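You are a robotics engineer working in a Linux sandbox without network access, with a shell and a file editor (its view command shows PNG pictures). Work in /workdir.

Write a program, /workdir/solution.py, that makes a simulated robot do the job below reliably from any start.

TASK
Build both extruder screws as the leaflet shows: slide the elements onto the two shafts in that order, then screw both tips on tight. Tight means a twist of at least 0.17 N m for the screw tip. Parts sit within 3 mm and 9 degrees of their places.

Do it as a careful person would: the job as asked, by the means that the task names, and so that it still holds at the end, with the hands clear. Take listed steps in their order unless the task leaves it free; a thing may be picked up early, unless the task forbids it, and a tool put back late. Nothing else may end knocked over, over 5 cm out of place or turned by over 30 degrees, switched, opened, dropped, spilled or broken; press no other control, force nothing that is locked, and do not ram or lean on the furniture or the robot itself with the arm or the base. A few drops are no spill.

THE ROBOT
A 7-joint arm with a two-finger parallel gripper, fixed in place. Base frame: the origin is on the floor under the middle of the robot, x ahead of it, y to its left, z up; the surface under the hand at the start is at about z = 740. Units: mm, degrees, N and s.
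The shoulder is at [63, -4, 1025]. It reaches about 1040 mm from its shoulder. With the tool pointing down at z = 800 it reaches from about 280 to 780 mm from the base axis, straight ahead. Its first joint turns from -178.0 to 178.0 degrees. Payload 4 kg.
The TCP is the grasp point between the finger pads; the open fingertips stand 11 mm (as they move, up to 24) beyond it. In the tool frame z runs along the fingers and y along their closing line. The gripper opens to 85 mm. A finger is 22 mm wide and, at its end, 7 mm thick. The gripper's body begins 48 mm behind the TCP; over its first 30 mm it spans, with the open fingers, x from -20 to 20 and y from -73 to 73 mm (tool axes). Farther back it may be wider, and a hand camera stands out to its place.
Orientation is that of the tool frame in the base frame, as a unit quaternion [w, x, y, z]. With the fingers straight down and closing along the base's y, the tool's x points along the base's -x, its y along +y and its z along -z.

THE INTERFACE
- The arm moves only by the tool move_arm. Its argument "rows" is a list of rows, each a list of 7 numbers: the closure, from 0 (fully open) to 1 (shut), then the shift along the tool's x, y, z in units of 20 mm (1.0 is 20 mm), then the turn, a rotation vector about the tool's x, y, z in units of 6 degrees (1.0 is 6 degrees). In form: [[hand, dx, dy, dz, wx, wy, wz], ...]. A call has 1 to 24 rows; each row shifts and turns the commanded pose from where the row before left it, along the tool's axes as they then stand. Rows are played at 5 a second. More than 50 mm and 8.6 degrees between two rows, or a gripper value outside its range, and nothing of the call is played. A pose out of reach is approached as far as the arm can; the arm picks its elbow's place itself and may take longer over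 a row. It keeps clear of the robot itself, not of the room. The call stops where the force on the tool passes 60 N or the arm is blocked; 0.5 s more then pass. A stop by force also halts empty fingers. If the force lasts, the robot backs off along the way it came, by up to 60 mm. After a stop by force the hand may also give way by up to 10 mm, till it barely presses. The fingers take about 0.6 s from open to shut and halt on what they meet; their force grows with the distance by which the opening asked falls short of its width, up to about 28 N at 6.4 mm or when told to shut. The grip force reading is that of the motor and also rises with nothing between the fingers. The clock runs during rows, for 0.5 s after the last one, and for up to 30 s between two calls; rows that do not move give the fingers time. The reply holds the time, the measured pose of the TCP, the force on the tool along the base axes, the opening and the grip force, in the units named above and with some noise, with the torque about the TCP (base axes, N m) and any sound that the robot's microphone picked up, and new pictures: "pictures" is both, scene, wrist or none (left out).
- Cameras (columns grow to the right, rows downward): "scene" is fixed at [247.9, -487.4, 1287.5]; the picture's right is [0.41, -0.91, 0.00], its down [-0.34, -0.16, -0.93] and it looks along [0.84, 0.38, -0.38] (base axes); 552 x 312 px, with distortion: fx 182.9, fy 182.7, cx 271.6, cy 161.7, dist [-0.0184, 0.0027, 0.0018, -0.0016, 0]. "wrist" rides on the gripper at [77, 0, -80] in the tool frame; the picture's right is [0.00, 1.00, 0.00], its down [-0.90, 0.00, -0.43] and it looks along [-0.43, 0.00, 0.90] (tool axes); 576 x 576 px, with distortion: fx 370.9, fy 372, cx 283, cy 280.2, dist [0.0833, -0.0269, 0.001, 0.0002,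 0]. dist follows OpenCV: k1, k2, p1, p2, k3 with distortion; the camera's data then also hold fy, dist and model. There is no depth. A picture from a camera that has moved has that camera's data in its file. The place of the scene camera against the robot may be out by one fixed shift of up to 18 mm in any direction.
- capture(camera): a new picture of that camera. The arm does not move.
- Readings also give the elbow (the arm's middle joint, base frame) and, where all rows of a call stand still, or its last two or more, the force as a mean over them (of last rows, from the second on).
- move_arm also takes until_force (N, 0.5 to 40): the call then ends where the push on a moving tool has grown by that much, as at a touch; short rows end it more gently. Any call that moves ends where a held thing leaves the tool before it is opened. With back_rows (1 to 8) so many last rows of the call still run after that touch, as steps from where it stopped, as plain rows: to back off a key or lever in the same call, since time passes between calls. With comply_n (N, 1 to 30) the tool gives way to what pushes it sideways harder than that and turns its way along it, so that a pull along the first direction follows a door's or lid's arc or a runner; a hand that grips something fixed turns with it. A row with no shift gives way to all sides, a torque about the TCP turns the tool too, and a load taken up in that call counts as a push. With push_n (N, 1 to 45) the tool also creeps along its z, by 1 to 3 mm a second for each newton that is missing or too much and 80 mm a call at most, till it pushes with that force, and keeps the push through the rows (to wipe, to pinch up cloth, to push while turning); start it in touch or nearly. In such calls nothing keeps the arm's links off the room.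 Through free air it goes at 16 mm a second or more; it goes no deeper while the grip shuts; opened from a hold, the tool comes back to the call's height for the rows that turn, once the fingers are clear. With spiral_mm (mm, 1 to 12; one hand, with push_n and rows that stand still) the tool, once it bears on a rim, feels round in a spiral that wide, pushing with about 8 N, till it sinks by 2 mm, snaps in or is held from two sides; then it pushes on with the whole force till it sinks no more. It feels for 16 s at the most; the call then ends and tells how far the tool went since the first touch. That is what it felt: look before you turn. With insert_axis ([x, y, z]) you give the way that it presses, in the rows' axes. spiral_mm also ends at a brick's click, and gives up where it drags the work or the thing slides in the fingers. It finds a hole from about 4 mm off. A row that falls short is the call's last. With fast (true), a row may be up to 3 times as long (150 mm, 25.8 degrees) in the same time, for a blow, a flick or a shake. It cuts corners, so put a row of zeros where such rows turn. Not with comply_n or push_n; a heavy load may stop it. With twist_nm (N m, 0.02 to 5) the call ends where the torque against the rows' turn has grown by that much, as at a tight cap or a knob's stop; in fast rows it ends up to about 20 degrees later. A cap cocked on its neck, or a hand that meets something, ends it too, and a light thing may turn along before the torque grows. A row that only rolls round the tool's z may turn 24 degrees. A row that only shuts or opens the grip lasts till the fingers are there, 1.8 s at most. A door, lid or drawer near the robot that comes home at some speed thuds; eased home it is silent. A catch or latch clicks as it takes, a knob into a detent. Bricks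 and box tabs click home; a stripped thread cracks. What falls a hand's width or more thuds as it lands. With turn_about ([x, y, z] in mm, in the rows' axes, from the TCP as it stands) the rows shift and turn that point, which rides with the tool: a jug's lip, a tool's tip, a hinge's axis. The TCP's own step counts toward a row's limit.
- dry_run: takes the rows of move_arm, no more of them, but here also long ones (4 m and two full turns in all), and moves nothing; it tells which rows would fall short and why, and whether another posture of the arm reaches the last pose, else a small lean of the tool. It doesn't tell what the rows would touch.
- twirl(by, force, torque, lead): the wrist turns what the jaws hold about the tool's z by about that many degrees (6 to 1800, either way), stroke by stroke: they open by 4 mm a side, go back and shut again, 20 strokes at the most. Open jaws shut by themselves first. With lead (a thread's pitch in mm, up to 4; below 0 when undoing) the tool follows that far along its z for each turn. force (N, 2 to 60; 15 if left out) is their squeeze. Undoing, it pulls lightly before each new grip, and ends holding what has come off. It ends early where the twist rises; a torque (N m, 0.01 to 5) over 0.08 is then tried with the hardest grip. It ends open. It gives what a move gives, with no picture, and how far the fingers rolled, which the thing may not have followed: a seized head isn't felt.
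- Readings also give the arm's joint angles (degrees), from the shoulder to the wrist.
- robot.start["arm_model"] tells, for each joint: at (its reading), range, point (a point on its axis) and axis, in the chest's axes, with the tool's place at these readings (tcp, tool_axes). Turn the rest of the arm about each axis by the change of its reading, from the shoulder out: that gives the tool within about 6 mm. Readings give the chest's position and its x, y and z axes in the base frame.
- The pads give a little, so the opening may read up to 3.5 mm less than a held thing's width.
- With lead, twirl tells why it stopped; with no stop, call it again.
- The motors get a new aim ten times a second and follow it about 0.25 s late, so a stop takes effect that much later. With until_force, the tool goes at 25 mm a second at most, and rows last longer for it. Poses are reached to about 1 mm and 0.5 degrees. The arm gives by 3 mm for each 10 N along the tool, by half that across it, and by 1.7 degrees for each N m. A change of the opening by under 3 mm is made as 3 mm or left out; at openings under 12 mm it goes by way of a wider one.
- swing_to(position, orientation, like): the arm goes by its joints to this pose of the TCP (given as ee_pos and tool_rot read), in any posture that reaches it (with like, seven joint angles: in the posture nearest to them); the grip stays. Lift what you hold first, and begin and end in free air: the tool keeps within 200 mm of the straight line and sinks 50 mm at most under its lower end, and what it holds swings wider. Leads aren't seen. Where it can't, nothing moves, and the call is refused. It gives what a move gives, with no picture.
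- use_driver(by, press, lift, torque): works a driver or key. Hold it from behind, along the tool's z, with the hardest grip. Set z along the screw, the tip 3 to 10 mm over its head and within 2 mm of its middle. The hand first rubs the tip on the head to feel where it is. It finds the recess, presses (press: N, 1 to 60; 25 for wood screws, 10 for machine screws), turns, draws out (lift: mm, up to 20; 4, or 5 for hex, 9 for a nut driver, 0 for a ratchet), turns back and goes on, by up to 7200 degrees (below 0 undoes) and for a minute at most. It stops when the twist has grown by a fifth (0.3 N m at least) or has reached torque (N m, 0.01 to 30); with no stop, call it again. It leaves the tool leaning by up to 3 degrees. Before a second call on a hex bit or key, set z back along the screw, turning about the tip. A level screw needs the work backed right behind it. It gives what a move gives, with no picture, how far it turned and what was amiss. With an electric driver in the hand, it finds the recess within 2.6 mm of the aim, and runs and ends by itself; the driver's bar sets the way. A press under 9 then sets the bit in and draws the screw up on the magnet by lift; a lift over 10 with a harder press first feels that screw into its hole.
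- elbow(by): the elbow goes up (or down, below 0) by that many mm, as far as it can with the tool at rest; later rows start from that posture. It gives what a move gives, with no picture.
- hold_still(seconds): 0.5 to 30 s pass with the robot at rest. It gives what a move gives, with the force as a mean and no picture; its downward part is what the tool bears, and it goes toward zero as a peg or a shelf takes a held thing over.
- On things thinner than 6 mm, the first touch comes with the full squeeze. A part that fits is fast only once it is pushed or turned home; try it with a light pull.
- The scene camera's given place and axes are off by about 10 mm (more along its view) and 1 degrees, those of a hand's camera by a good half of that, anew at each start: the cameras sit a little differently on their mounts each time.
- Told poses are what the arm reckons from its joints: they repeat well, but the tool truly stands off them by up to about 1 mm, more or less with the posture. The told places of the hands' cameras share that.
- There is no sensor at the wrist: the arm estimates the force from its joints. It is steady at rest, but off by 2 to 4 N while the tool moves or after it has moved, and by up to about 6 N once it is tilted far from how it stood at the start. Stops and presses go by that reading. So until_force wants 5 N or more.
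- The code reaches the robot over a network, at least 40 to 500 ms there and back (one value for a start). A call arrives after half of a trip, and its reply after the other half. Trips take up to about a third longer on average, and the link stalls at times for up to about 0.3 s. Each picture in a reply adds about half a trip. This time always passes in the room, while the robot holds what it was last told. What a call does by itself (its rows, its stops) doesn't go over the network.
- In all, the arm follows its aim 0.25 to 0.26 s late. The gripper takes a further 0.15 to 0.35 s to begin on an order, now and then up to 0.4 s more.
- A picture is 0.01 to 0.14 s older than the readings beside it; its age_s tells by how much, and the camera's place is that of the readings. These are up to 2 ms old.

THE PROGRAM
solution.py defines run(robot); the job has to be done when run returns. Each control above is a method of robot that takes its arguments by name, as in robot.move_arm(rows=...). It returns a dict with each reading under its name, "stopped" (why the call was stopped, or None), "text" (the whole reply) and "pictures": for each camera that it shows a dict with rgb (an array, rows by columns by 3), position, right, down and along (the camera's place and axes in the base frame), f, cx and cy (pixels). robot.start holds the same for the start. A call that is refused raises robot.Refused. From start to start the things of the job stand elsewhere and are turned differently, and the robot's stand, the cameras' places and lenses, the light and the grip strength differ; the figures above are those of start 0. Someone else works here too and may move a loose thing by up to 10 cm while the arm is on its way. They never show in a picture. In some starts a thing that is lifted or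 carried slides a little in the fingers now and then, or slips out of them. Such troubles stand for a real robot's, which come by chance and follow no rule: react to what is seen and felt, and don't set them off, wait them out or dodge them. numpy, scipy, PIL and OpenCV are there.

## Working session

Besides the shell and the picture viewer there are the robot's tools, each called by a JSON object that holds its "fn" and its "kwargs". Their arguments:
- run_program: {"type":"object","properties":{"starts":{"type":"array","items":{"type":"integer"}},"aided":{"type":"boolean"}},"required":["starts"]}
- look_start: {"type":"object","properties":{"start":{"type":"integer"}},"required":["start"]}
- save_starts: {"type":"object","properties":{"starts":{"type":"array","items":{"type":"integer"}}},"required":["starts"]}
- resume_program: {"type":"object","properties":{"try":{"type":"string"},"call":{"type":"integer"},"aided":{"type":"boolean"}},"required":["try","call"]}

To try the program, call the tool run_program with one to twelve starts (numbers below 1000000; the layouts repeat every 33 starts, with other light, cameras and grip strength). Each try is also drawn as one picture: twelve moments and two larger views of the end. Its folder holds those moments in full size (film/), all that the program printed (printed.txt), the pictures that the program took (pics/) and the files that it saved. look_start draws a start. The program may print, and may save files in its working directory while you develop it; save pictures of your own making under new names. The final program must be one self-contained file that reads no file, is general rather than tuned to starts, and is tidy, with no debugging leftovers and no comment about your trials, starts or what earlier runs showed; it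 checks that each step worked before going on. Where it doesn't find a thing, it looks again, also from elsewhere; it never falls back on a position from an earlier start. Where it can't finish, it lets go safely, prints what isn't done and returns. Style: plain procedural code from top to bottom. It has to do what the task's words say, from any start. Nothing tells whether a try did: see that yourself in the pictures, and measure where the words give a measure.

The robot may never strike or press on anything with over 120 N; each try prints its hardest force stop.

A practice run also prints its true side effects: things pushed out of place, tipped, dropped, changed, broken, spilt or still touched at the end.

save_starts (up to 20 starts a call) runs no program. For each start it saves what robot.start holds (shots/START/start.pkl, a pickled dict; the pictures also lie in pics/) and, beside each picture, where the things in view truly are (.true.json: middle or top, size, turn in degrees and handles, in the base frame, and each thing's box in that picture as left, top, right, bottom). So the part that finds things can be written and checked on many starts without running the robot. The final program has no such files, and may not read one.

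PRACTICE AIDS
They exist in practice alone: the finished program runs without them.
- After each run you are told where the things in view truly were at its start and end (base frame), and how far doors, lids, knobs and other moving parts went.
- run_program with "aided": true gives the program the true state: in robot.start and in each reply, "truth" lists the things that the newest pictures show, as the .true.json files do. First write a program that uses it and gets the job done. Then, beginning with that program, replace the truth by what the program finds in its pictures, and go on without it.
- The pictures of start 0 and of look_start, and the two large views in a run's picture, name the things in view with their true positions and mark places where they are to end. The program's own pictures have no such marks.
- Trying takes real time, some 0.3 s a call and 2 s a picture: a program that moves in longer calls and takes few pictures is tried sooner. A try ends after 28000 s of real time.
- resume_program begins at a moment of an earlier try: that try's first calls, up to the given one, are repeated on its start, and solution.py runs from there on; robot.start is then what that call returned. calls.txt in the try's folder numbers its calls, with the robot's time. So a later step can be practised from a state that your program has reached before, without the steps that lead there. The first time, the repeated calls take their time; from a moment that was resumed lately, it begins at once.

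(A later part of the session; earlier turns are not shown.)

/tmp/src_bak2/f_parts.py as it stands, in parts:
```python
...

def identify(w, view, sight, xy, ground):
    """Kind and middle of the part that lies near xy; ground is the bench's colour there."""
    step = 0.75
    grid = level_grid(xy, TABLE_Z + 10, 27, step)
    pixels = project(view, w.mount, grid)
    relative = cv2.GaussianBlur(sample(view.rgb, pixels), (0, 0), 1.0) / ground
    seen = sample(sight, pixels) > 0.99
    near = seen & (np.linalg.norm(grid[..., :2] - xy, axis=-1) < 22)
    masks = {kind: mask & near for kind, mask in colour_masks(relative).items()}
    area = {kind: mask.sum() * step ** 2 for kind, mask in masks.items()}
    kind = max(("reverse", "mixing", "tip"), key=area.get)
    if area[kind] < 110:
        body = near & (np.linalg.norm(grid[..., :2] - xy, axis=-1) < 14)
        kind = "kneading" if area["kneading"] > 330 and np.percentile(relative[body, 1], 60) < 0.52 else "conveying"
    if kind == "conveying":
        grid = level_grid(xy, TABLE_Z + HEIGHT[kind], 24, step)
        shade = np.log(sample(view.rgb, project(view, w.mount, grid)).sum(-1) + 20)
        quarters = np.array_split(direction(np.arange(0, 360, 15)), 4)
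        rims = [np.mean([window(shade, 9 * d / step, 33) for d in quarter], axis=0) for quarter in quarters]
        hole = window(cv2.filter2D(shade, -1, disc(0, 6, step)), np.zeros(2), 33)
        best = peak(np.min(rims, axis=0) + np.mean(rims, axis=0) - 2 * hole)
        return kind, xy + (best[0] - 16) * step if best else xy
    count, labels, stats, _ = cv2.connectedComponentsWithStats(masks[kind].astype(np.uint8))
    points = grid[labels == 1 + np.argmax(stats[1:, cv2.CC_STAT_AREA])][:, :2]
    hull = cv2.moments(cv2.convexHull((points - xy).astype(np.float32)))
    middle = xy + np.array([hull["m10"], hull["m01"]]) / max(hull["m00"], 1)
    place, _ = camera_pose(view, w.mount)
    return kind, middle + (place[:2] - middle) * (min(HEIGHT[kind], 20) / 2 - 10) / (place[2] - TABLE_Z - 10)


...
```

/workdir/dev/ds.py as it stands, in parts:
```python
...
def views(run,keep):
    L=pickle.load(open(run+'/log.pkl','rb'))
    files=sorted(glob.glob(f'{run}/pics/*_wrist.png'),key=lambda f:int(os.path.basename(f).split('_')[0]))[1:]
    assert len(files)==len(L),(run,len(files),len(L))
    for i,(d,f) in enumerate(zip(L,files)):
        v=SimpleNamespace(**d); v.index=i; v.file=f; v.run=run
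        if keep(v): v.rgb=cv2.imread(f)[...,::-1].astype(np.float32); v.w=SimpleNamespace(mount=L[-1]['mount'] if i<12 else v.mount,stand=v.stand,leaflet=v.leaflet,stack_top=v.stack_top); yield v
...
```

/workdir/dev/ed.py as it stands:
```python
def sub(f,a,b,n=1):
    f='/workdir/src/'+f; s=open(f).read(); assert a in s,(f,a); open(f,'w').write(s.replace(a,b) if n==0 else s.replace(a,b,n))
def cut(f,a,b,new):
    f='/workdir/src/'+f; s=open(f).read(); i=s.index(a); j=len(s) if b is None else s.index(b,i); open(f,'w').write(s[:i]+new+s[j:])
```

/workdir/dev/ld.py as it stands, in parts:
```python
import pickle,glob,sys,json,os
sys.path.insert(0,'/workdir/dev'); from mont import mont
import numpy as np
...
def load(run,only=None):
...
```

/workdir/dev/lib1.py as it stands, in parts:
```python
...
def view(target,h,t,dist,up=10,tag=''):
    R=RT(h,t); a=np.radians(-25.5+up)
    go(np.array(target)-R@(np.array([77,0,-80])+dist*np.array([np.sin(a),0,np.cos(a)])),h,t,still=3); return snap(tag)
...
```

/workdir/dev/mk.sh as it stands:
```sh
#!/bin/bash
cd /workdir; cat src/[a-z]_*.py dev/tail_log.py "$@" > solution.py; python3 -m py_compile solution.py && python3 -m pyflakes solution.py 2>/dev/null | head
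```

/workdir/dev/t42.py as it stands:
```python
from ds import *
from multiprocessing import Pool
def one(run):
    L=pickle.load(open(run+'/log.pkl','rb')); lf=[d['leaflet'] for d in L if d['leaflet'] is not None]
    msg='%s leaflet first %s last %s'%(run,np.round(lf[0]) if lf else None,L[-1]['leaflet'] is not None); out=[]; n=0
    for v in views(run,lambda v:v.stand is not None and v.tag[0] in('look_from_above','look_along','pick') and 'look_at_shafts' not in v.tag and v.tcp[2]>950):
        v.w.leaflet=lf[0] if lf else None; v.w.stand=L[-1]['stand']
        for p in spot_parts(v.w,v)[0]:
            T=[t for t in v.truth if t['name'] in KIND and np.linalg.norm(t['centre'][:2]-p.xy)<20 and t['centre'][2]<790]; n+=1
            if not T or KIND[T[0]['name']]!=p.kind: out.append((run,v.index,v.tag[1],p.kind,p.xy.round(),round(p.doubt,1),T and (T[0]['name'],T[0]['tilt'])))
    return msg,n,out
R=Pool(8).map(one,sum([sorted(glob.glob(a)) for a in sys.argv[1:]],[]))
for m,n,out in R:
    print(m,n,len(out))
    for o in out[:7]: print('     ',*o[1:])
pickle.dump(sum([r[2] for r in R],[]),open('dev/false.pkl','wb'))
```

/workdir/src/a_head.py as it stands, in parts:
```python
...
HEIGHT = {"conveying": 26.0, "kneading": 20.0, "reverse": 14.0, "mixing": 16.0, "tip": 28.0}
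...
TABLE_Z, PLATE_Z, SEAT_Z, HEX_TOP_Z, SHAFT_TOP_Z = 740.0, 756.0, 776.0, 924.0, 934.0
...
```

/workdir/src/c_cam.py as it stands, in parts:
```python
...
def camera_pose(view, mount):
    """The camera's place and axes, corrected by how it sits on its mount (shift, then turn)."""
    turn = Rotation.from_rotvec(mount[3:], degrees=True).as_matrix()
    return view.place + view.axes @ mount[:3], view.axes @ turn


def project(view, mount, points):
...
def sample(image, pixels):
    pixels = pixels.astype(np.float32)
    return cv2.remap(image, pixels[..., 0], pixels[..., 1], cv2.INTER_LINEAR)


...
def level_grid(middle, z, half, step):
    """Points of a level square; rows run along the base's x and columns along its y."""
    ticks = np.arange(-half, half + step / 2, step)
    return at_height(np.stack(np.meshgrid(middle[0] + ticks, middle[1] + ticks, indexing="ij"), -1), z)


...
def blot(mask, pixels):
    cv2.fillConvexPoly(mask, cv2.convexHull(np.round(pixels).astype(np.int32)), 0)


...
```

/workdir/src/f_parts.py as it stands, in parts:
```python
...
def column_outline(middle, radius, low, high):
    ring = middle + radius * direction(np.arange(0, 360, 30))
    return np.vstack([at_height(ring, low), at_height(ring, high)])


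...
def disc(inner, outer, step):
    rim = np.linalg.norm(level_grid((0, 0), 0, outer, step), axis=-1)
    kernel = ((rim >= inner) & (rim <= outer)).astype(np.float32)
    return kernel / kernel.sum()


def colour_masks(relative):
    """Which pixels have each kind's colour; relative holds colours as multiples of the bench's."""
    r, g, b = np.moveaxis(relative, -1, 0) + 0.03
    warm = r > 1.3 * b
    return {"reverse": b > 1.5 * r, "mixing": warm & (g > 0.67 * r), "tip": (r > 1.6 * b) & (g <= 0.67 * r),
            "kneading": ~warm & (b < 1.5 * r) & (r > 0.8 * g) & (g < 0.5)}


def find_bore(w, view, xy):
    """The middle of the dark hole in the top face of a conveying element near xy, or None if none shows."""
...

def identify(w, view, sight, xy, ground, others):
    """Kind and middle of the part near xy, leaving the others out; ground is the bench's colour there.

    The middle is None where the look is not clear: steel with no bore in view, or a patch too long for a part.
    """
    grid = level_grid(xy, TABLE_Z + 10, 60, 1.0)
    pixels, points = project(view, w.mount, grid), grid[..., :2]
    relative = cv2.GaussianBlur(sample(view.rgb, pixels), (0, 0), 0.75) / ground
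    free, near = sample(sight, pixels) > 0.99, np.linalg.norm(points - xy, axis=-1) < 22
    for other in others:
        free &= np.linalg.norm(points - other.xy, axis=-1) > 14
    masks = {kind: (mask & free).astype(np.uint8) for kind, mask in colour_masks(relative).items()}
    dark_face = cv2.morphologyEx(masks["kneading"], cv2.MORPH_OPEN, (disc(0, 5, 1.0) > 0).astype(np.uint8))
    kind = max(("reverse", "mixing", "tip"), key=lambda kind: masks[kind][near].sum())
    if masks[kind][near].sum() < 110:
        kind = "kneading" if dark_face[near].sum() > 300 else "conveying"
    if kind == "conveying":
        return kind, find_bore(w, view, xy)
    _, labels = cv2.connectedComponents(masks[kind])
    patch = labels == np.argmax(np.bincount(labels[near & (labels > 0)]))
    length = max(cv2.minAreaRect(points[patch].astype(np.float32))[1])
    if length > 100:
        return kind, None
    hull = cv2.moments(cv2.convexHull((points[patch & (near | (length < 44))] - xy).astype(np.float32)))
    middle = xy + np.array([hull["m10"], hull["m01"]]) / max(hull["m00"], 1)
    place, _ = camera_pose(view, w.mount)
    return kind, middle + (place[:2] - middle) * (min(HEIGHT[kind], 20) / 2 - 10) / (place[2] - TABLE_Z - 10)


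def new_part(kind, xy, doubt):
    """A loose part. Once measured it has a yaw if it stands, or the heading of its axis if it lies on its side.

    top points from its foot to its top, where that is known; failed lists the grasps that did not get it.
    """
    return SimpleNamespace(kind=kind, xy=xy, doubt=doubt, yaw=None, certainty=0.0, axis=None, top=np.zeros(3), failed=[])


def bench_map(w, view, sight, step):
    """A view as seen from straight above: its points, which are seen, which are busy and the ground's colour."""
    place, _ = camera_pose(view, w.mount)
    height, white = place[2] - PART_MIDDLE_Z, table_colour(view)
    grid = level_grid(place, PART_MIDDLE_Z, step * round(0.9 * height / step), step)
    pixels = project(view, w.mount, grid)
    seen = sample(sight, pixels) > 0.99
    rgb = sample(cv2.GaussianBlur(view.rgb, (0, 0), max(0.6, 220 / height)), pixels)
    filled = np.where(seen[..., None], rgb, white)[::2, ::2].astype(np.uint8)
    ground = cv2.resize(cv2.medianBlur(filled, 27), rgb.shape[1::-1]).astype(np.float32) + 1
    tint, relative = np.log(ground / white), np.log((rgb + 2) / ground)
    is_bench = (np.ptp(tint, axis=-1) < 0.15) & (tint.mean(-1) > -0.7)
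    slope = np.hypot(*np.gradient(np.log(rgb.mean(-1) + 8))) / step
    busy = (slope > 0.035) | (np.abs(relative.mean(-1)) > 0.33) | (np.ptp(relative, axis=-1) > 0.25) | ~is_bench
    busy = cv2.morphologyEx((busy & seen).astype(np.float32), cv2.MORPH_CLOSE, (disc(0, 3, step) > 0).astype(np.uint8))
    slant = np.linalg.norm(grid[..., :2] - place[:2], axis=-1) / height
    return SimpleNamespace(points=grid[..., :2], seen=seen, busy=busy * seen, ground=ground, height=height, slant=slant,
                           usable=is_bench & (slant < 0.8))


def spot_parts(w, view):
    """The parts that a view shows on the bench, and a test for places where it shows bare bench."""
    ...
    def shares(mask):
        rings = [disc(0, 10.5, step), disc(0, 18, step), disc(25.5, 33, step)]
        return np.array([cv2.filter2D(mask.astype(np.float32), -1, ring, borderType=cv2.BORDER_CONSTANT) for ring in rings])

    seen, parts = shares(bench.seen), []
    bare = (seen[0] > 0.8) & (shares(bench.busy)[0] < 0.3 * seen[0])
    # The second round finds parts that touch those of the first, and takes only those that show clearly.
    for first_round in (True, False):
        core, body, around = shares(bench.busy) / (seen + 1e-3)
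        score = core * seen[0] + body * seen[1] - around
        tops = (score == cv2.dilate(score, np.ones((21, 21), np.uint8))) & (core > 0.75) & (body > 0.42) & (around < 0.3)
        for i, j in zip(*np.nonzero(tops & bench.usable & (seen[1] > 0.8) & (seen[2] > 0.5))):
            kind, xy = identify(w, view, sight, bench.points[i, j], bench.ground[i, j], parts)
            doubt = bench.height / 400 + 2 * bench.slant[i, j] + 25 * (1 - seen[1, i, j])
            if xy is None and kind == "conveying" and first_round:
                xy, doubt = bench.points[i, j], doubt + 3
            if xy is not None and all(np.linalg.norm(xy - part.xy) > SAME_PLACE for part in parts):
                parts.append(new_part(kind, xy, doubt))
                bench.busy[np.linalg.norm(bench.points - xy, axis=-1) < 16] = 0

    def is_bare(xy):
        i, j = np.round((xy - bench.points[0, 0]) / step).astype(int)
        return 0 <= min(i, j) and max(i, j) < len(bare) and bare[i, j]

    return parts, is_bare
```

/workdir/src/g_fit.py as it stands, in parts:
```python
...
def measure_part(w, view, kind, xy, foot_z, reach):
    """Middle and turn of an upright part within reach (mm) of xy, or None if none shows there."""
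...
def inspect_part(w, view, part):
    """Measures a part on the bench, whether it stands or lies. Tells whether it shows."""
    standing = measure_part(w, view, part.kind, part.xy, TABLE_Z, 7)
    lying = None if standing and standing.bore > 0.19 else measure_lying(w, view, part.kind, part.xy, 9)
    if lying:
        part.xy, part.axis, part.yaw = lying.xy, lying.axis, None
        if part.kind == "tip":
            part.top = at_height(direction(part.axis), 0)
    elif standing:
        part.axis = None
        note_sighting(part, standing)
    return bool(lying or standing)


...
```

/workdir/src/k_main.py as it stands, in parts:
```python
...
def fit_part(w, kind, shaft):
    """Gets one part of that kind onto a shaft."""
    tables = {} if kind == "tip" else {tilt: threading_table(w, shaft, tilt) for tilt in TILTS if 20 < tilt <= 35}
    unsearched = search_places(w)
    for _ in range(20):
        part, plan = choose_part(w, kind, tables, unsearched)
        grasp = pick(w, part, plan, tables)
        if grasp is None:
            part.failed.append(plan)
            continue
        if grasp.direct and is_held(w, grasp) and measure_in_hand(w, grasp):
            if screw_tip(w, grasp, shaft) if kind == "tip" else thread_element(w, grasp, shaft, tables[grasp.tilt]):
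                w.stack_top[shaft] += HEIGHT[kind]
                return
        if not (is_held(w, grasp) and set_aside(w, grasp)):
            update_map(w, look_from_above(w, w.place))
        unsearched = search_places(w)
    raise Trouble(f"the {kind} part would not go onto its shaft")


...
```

```bash
cd /workdir && cat > dev/e1.py <<'EOF'
import sys; sys.path.insert(0,'/workdir/dev')
from ed import *
cut('f_parts.py','def identify(','def new_part(','''def identify(w, view, sight, xy, ground):
    """Kind and middle of the part near xy; ground is the bench's colour there.

    The middle is None where the look is not clear: steel with no bore in view, or a patch too long for a part.
    """
    grid = level_grid(xy, TABLE_Z + 10, 60, 1.0)
    pixels, points = project(view, w.mount, grid), grid[..., :2]
    relative = cv2.GaussianBlur(sample(view.rgb, pixels), (0, 0), 0.75) / ground + 0.03
    seen, near = sample(sight, pixels) > 0.99, np.linalg.norm(points - xy, axis=-1) < 22
    masks = {kind: (mask & seen).astype(np.uint8) for kind, mask in colour_masks(relative).items()}
    kind = max(("reverse", "mixing", "tip"), key=lambda kind: masks[kind][near].sum())
    if masks[kind][near].sum() < 110:
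        # Shaded steel is dark too, but not bluish like a kneading block.
        dark = relative[near & (cv2.morphologyEx(masks["kneading"], cv2.MORPH_OPEN, round_brush(5)) > 0)]
        kind = "kneading" if len(dark) > 150 and dark[:, 2].sum() > 1.025 * dark[:, 0].sum() else "conveying"
    if kind == "conveying":
        return kind, find_bore(w, view, xy)
    _, labels = cv2.connectedComponents(masks[kind])
    patch = labels == np.argmax(np.bincount(labels[near & (labels > 0)]))
    length = max(cv2.minAreaRect(points[patch].astype(np.float32))[1])
    if length > 100:
        return kind, None
    hull = cv2.moments(cv2.convexHull((points[patch & (near | (length < 44))] - xy).astype(np.float32)))
    middle = xy + np.array([hull["m10"], hull["m01"]]) / max(hull["m00"], 1)
    place, _ = camera_pose(view, w.mount)
    return kind, middle + (place[:2] - middle) * (min(HEIGHT[kind], 20) / 2 - 10) / (place[2] - TABLE_Z - 10)


''')
sub('f_parts.py','''    r, g, b = np.moveaxis(relative, -1, 0) + 0.03
''','''    r, g, b = np.moveaxis(relative, -1, 0)
''')
sub('f_parts.py','''def colour_masks(''','''def round_brush(radius):
    return (disc(0, radius, 1.0) > 0).astype(np.uint8)


def colour_masks(''')
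sub('f_parts.py','(disc(0, 3, step) > 0).astype(np.uint8))\n    slant','round_brush(3 / step))\n    slant')
sub('f_parts.py','''    return SimpleNamespace(points=grid[..., :2], seen=seen, busy=busy * seen, ground=ground, height=height, slant=slant,
                           usable=is_bench & (slant < 0.8))''','''    return SimpleNamespace(points=grid[..., :2], pixels=pixels, seen=seen, busy=busy * seen, ground=ground,
                           doubt=height / 400 + 2 * slant, usable=is_bench & (slant < 0.8))''')
sub('f_parts.py','bench.ground[i, j], parts)','bench.ground[i, j])')
sub('f_parts.py','bench.height / 400 + 2 * bench.slant[i, j] + 25','bench.doubt[i, j] + 25')
sub('f_parts.py','''                bench.busy[np.linalg.norm(bench.points - xy, axis=-1) < 16] = 0
''','''                blot(sight, project(view, w.mount, column_outline(xy, 15, TABLE_Z, TABLE_Z + HEIGHT[kind])))
''')
sub('f_parts.py','shares(bench.busy) / (seen + 1e-3)','shares(bench.busy * sample(sight, bench.pixels)) / (seen + 1e-3)')
EOF
python3 dev/e1.py && time python3 dev/t42.py 'runs/026_*' 'runs/033_start19' 'runs/033_start11'; python3 - <<'EOF'
import sys; sys.path.insert(0,'/workdir/dev')
from ds import *
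run='runs/033_start19'; L=pickle.load(open(run+'/log.pkl','rb')); lf=[d['leaflet'] for d in L if d['leaflet'] is not None]
for v in views(run,lambda v:v.index in(56,77,83,84,85,123)):
    v.w.leaflet=lf[0]
    print(v.index,[(p.kind,p.xy.round(),round(p.doubt,1)) for p in spot_parts(v.w,v)[0] if np.linalg.norm(p.xy-[520,-245])<50],[(t['name'],t['centre']) for t in v.truth if np.linalg.norm(np.array(t['centre'][:2])-[520,-245])<50])
EOF
```

```text
runs/026_start0 leaflet first [792.  29.  -1.] last True 135 0
runs/026_start1 leaflet first [832. -51.   0.] last True 139 0
runs/026_start2 leaflet first [799. -97.   5.] last True 166 5
      4 survey conveying [675. 237.] 9.2 ('kneading block', 0)
      7 survey conveying [670. 246.] 2.3 ('kneading block', 0)
      21 fit_part conveying [833. 117.] 8.7 []
      30 fit_part conveying [ 605. -351.] 4.7 ('kneading block', 90)
      36 fit_part conveying [ 682. -181.] 5.7 []
runs/026_start25 leaflet first [806.  69.   0.] last True 176 1
      49 fit_part conveying [1004. -100.] 5.1 []
runs/026_start28 leaflet first [854. -40.   4.] last True 148 1
      25 fit_part conveying [902. 173.] 7.3 []
runs/026_start3 leaflet first [799. 101.  -3.] last True 146 0
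runs/026_start4 leaflet first [780. 144.  -1.] last True 152 1
      66 fit_part conveying [837. 354.] 8.4 []
runs/026_start5 leaflet first [791. 177.  -5.] last True 151 0
runs/026_start6 leaflet first [860. -49.  -0.] last True 152 1
      39 fit_part conveying [906. 161.] 8.5 []
runs/026_start7 leaflet first [ 844. -115.    2.] last True 156 2
      53 fit_part conveying [876.  96.] 8.3 []
      59 fit_part conveying [ 706. -314.] 8.6 []
runs/026_start8 leaflet first [820.  19.   0.] last True 154 0
runs/026_start9 leaflet first [854. -96.   3.] last True 146 1
      77 fit_part conveying [887. 116.] 7.2 []
runs/033_start19 leaflet first [743. -18.   3.] last False 366 10
      90 choose_part conveying [181. 314.] 9.5 []
      96 fit_part mixing [386. 794.] 5.8 []
      102 choose_part conveying [580. 697.] 6.9 []
      104 choose_part conveying [ 496. -251.] 2.4 ('kneading block', 142)
      109 fit_part conveying [1076.   28.] 8.9 []
      123 choose_part mixing [ 516. -249.] 2.5 ('kneading block', 142)
      127 choose_part mixing [532. 699.] 2.8 []
runs/033_start11 leaflet first [797.  23.  -2.] last False 298 6
      27 survey conveying [253. 136.] 8.5 []
      29 survey conveying [577. 143.] 9.2 []
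      30 survey conveying [396. -77.] 9.7 []
      34 survey reverse [639. -58.] 5.2 []
      34 survey conveying [647.  32.] 8.5 []
      36 survey conveying [405. -12.] 9.6 []
56 [('mixing', array([ 532., -244.]), np.float64(1.3)), ('kneading', array([ 504., -249.]), np.float64(1.4))] [('kneading block', [504.0, -249.0, 757.0]), ('mixing element', [533.0, -243.0, 748.0])]
77 [('mixing', array([ 532., -244.]), np.float64(1.0)), ('kneading', array([ 504., -249.]), np.float64(1.0))] [('kneading block', [504.0, -249.0, 757.0]), ('mixing element', [533.0, -243.0, 748.0])]
83 [('mixing', array([ 532., -244.]), np.float64(1.0)), ('kneading', array([ 503., -249.]), np.float64(1.1))] [('kneading block', [504.0, -249.0, 757.0]), ('mixing element', [533.0, -243.0, 748.0])]
84 [('mixing', array([ 531., -245.]), np.float64(1.6)), ('kneading', array([ 503., -250.]), np.float64(1.6))] [('kneading block', [504.0, -249.0, 757.0]), ('mixing element', [533.0, -243.0, 748.0])]
85 [('mixing', array([ 532., -245.]), np.float64(2.2)), ('kneading', array([ 504., -250.]), np.float64(2.2))] [('kneading block', [504.0, -249.0, 757.0]), ('mixing element', [533.0, -243.0, 748.0])]
123 [('mixing', array([ 516., -249.]), np.float64(2.5)), ('mixing', array([ 537., -236.]), np.float64(5.8))] [('kneading block', [504.0, -249.0, 757.0]), ('mixing element', [533.0, -243.0, 748.0])]
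real	0m47.848s
user	1m25.053s
sys	0m3.184s
```

```bash
cd /workdir && python3 - <<'EOF'
import sys; sys.path.insert(0,'/workdir/dev')
from ds import *
import ld
R=np.load('dev/dark2.npy')
for s in np.unique(R[:,6]):
    K=R[(R[:,6]==s)&(R[:,0]==1)]; C=R[(R[:,6]==s)&(R[:,0]==0)&(R[:,1]>=150)]
    print(int(s),len(K),'kn area min %d b/r min %.3f med %.3f'%(K[:,1].min(),K[:,2].min(),np.median(K[:,2])), 'steel',len(C),len(C) and 'area max %d b/r max %.3f'%(C[:,1].max(),C[:,2].max()))
K=R[(R[:,0]==1)&((R[:,2]<1.04)|(R[:,1]<330))]; print(K.round(2))
C=R[(R[:,0]==0)&(R[:,1]>=150)&((R[:,2]>0.985)|(R[:,1]>280))]; print(C.round(2))
EOF
```

```text
0 78 kn area min 330 b/r min 1.069 med 1.090 steel 6 area max 157 b/r max 0.950
1 31 kn area min 377 b/r min 1.055 med 1.082 steel 5 area max 157 b/r max 0.953
2 25 kn area min 479 b/r min 1.014 med 1.055 steel 20 area max 331 b/r max 0.970
3 23 kn area min 316 b/r min 1.062 med 1.079 steel 2 area max 196 b/r max 0.950
4 28 kn area min 329 b/r min 1.061 med 1.077 steel 5 area max 160 b/r max 1.005
5 27 kn area min 382 b/r min 1.090 med 1.104 steel 5 area max 311 b/r max 0.979
6 38 kn area min 212 b/r min 1.046 med 1.074 steel 6 area max 332 b/r max 0.991
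7 33 kn area min 598 b/r min 1.059 med 1.082 steel 7 area max 260 b/r max 0.950
8 26 kn area min 500 b/r min 1.044 med 1.071 steel 1 area max 154 b/r max 0.981
9 31 kn area min 348 b/r min 1.089 med 1.109 steel 2 area max 163 b/r max 0.936
10 25 kn area min 538 b/r min 1.078 med 1.099 steel 0 0
11 98 kn area min 300 b/r min 1.068 med 1.100 steel 16 area max 356 b/r max 0.995
12 118 kn area min 409 b/r min 1.069 med 1.104 steel 25 area max 270 b/r max 0.975
13 109 kn area min 307 b/r min 1.053 med 1.087 steel 18 area max 164 b/r max 0.980
14 32 kn area min 381 b/r min 1.067 med 1.084 steel 0 0
16 46 kn area min 156 b/r min 1.027 med 1.071 steel 5 area max 170 b/r max 0.953
17 35 kn area min 327 b/r min 1.051 med 1.076 steel 2 area max 158 b/r max 0.959
18 65 kn area min 361 b/r min 1.074 med 1.100 steel 5 area max 155 b/r max 0.995
19 50 kn area min 281 b/r min 1.045 med 1.068 steel 8 area max 294 b/r max 1.013
21 53 kn area min 225 b/r min 1.063 med 1.104 steel 5 area max 217 b/r max 0.953
22 51 kn area min 227 b/r min 1.035 med 1.067 steel 2 area max 164 b/r max 0.969
23 28 kn area min 338 b/r min 1.029 med 1.051 steel 10 area max 307 b/r max 0.966
25 27 kn area min 365 b/r min 1.079 med 1.103 steel 7 area max 339 b/r max 0.989
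28 25 kn area min 458 b/r min 1.042 med 1.055 steel 7 area max 235 b/r max 0.949
[[  1.   708.     1.04   0.22   0.23   0.     2.  ]
 [  1.   582.     1.03   0.18   0.31   0.     2.  ]
 [  1.   793.     1.01   0.13   0.19   0.     2.  ]
 [  1.   744.     1.03   0.19   0.21   0.     2.  ]
 [  1.   873.     1.04   0.17   0.18   0.     2.  ]
 [  1.   711.     1.02   0.2    0.29  90.     2.  ]
 [  1.   316.     1.08   0.28   0.48   0.     3.  ]
 [  1.   329.     1.09   0.21   0.49   0.     4.  ]
 [  1.   212.     1.09   0.12   0.5    0.     6.  ]
 [  1.   327.     1.07   0.17   0.81   0.    17.  ]
 [  1.   715.     1.03   0.18   0.2    0.    23.  ]
 [  1.   732.     1.03   0.17   0.19   0.    23.  ]
 [  1.   798.     1.04   0.16   0.19   0.    23.  ]
 [  1.   312.     1.05   0.17   0.52   0.    13.  ]
 [  1.   320.     1.06   0.13   0.48   0.    13.  ]
 [  1.   156.     1.03   0.26   0.53   0.    16.  ]
 [  1.   300.     1.08   0.25   0.77  90.    11.  ]
 [  1.   307.     1.05   0.18   0.6    0.    13.  ]
 [  1.   281.     1.05   0.2    0.6    0.    19.  ]
 [  1.   225.     1.12   0.29   0.77   0.    21.  ]
 [  1.   227.     1.08   0.19   0.51   0.    22.  ]
 [  1.   360.     1.03   0.21   0.59  90.    22.  ]
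 [  1.   292.     1.07   0.37   0.8    0.    22.  ]]
[[  0.   296.     0.92   0.38   0.55   0.     2.  ]
 [  0.   297.     0.95   0.34   0.64   0.     2.  ]
 [  0.   331.     0.92   0.38   1.2    0.     2.  ]
 [  0.   210.     0.99   0.37   1.14   0.    25.  ]
 [  0.   339.     0.97   0.37   0.97   0.    25.  ]
 [  0.   262.     0.99   0.37   1.04   0.    25.  ]
 [  0.   151.     0.99   0.25   0.66   0.     4.  ]
 [  0.   153.     1.01   0.28   0.86   0.     4.  ]
 [  0.   311.     0.96   0.37   0.96   0.     5.  ]
 [  0.   332.     0.92   0.36   0.94   0.     6.  ]
 [  0.   152.     0.99   0.27   0.65   0.     6.  ]
 [  0.   307.     0.95   0.36   1.19   0.    23.  ]
 [  0.   287.     0.93   0.36   1.35   0.    23.  ]
 [  0.   283.     0.95   0.36   1.45   0.    11.  ]
 [  0.   356.     0.95   0.36   1.39   0.    11.  ]
 [  0.   285.     0.95   0.34   1.46   0.    11.  ]
 [  0.   154.     1.     0.16   0.73   0.    18.  ]
 [  0.   344.     0.95   0.37   1.37   0.    11.  ]
 [  0.   157.     0.99   0.31   1.34   0.    11.  ]
 [  0.   296.     0.98   0.36   0.58  90.    11.  ]
 [  0.   282.     0.95   0.38   1.1    0.    19.  ]
 [  0.   150.     1.01   0.27   0.7    0.    19.  ]
 [  0.   294.     0.95   0.34   1.44   0.    19.  ]
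 [  0.   293.     0.96   0.35   1.02   0.    19.  ]
 [  0.   151.     1.01   0.29   0.7    0.    19.  ]
 [  0.   152.     1.01   0.26   0.66   0.    19.  ]]
```

```bash
cd /workdir && cat > dev/e1.py <<'EOF'
import sys; sys.path.insert(0,'/workdir/dev')
from ed import *
cut('f_parts.py','        # Shaded steel is dark','    if kind == "conveying":\n        return kind, find_bore','''        # Shaded steel is dark too, but over less of its area and not bluish like a kneading block.
        dark = relative[near & (cv2.morphologyEx(masks["kneading"], cv2.MORPH_OPEN, round_brush(5)) > 0)]
        bluish = dark[:, 2].sum() / dark[:, 0].sum() - 1 if len(dark) > 100 else 0.0
        kind = "kneading" if len(dark) + 4000 * bluish > 350 else "conveying"
''')
sub('g_fit.py','standing = measure_part(w, view, part.kind, part.xy, TABLE_Z, 7)','standing = measure_part(w, view, part.kind, part.xy, TABLE_Z, 8)')
sub('k_main.py','for _ in range(20):','for _ in range(30):')
EOF
python3 dev/e1.py && time python3 dev/t42.py 'runs/026_*' 'runs/025_*' 'runs/027_*'; dev/mk.sh; wc solution.py
```

```text
 1343  8315 67258 solution.pymultiprocessing.pool.RemoteTraceback: 
"""
Traceback (most recent call last):
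  File "/workdir/dev/t42.py", line 5, in one
    msg='%s leaflet first %s last %s'%(run,np.round(lf[0]) if lf else None,L[-1]['leaflet'] is not None); out=[]; n=0
                                                                           ~^^^^
IndexError: list index out of range
"""

The above exception was the direct cause of the following exception:

Traceback (most recent call last):
  File "/workdir/dev/t42.py", line 12, in <module>
    R=Pool(8).map(one,sum([sorted(glob.glob(a)) for a in sys.argv[1:]],[]))
IndexError: list index out of range

real	0m40.036s
user	1m16.553s
sys	0m2.564s
```

```bash
cd /workdir && python3 dev/t42.py 'runs/026_*' | grep -v 'conveying .* \[\]$'
```

```text
runs/026_start0 leaflet first [792.  29.  -1.] last True 135 0
runs/026_start1 leaflet first [832. -51.   0.] last True 139 0
runs/026_start2 leaflet first [799. -97.   5.] last True 166 2
runs/026_start25 leaflet first [806.  69.   0.] last True 176 1
runs/026_start28 leaflet first [854. -40.   4.] last True 148 1
runs/026_start3 leaflet first [799. 101.  -3.] last True 146 0
runs/026_start4 leaflet first [780. 144.  -1.] last True 152 1
runs/026_start5 leaflet first [791. 177.  -5.] last True 151 1
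runs/026_start6 leaflet first [860. -49.  -0.] last True 152 1
runs/026_start7 leaflet first [ 844. -115.    2.] last True 156 2
runs/026_start8 leaflet first [820.  19.   0.] last True 154 0
runs/026_start9 leaflet first [854. -96.   3.] last True 146 1
```

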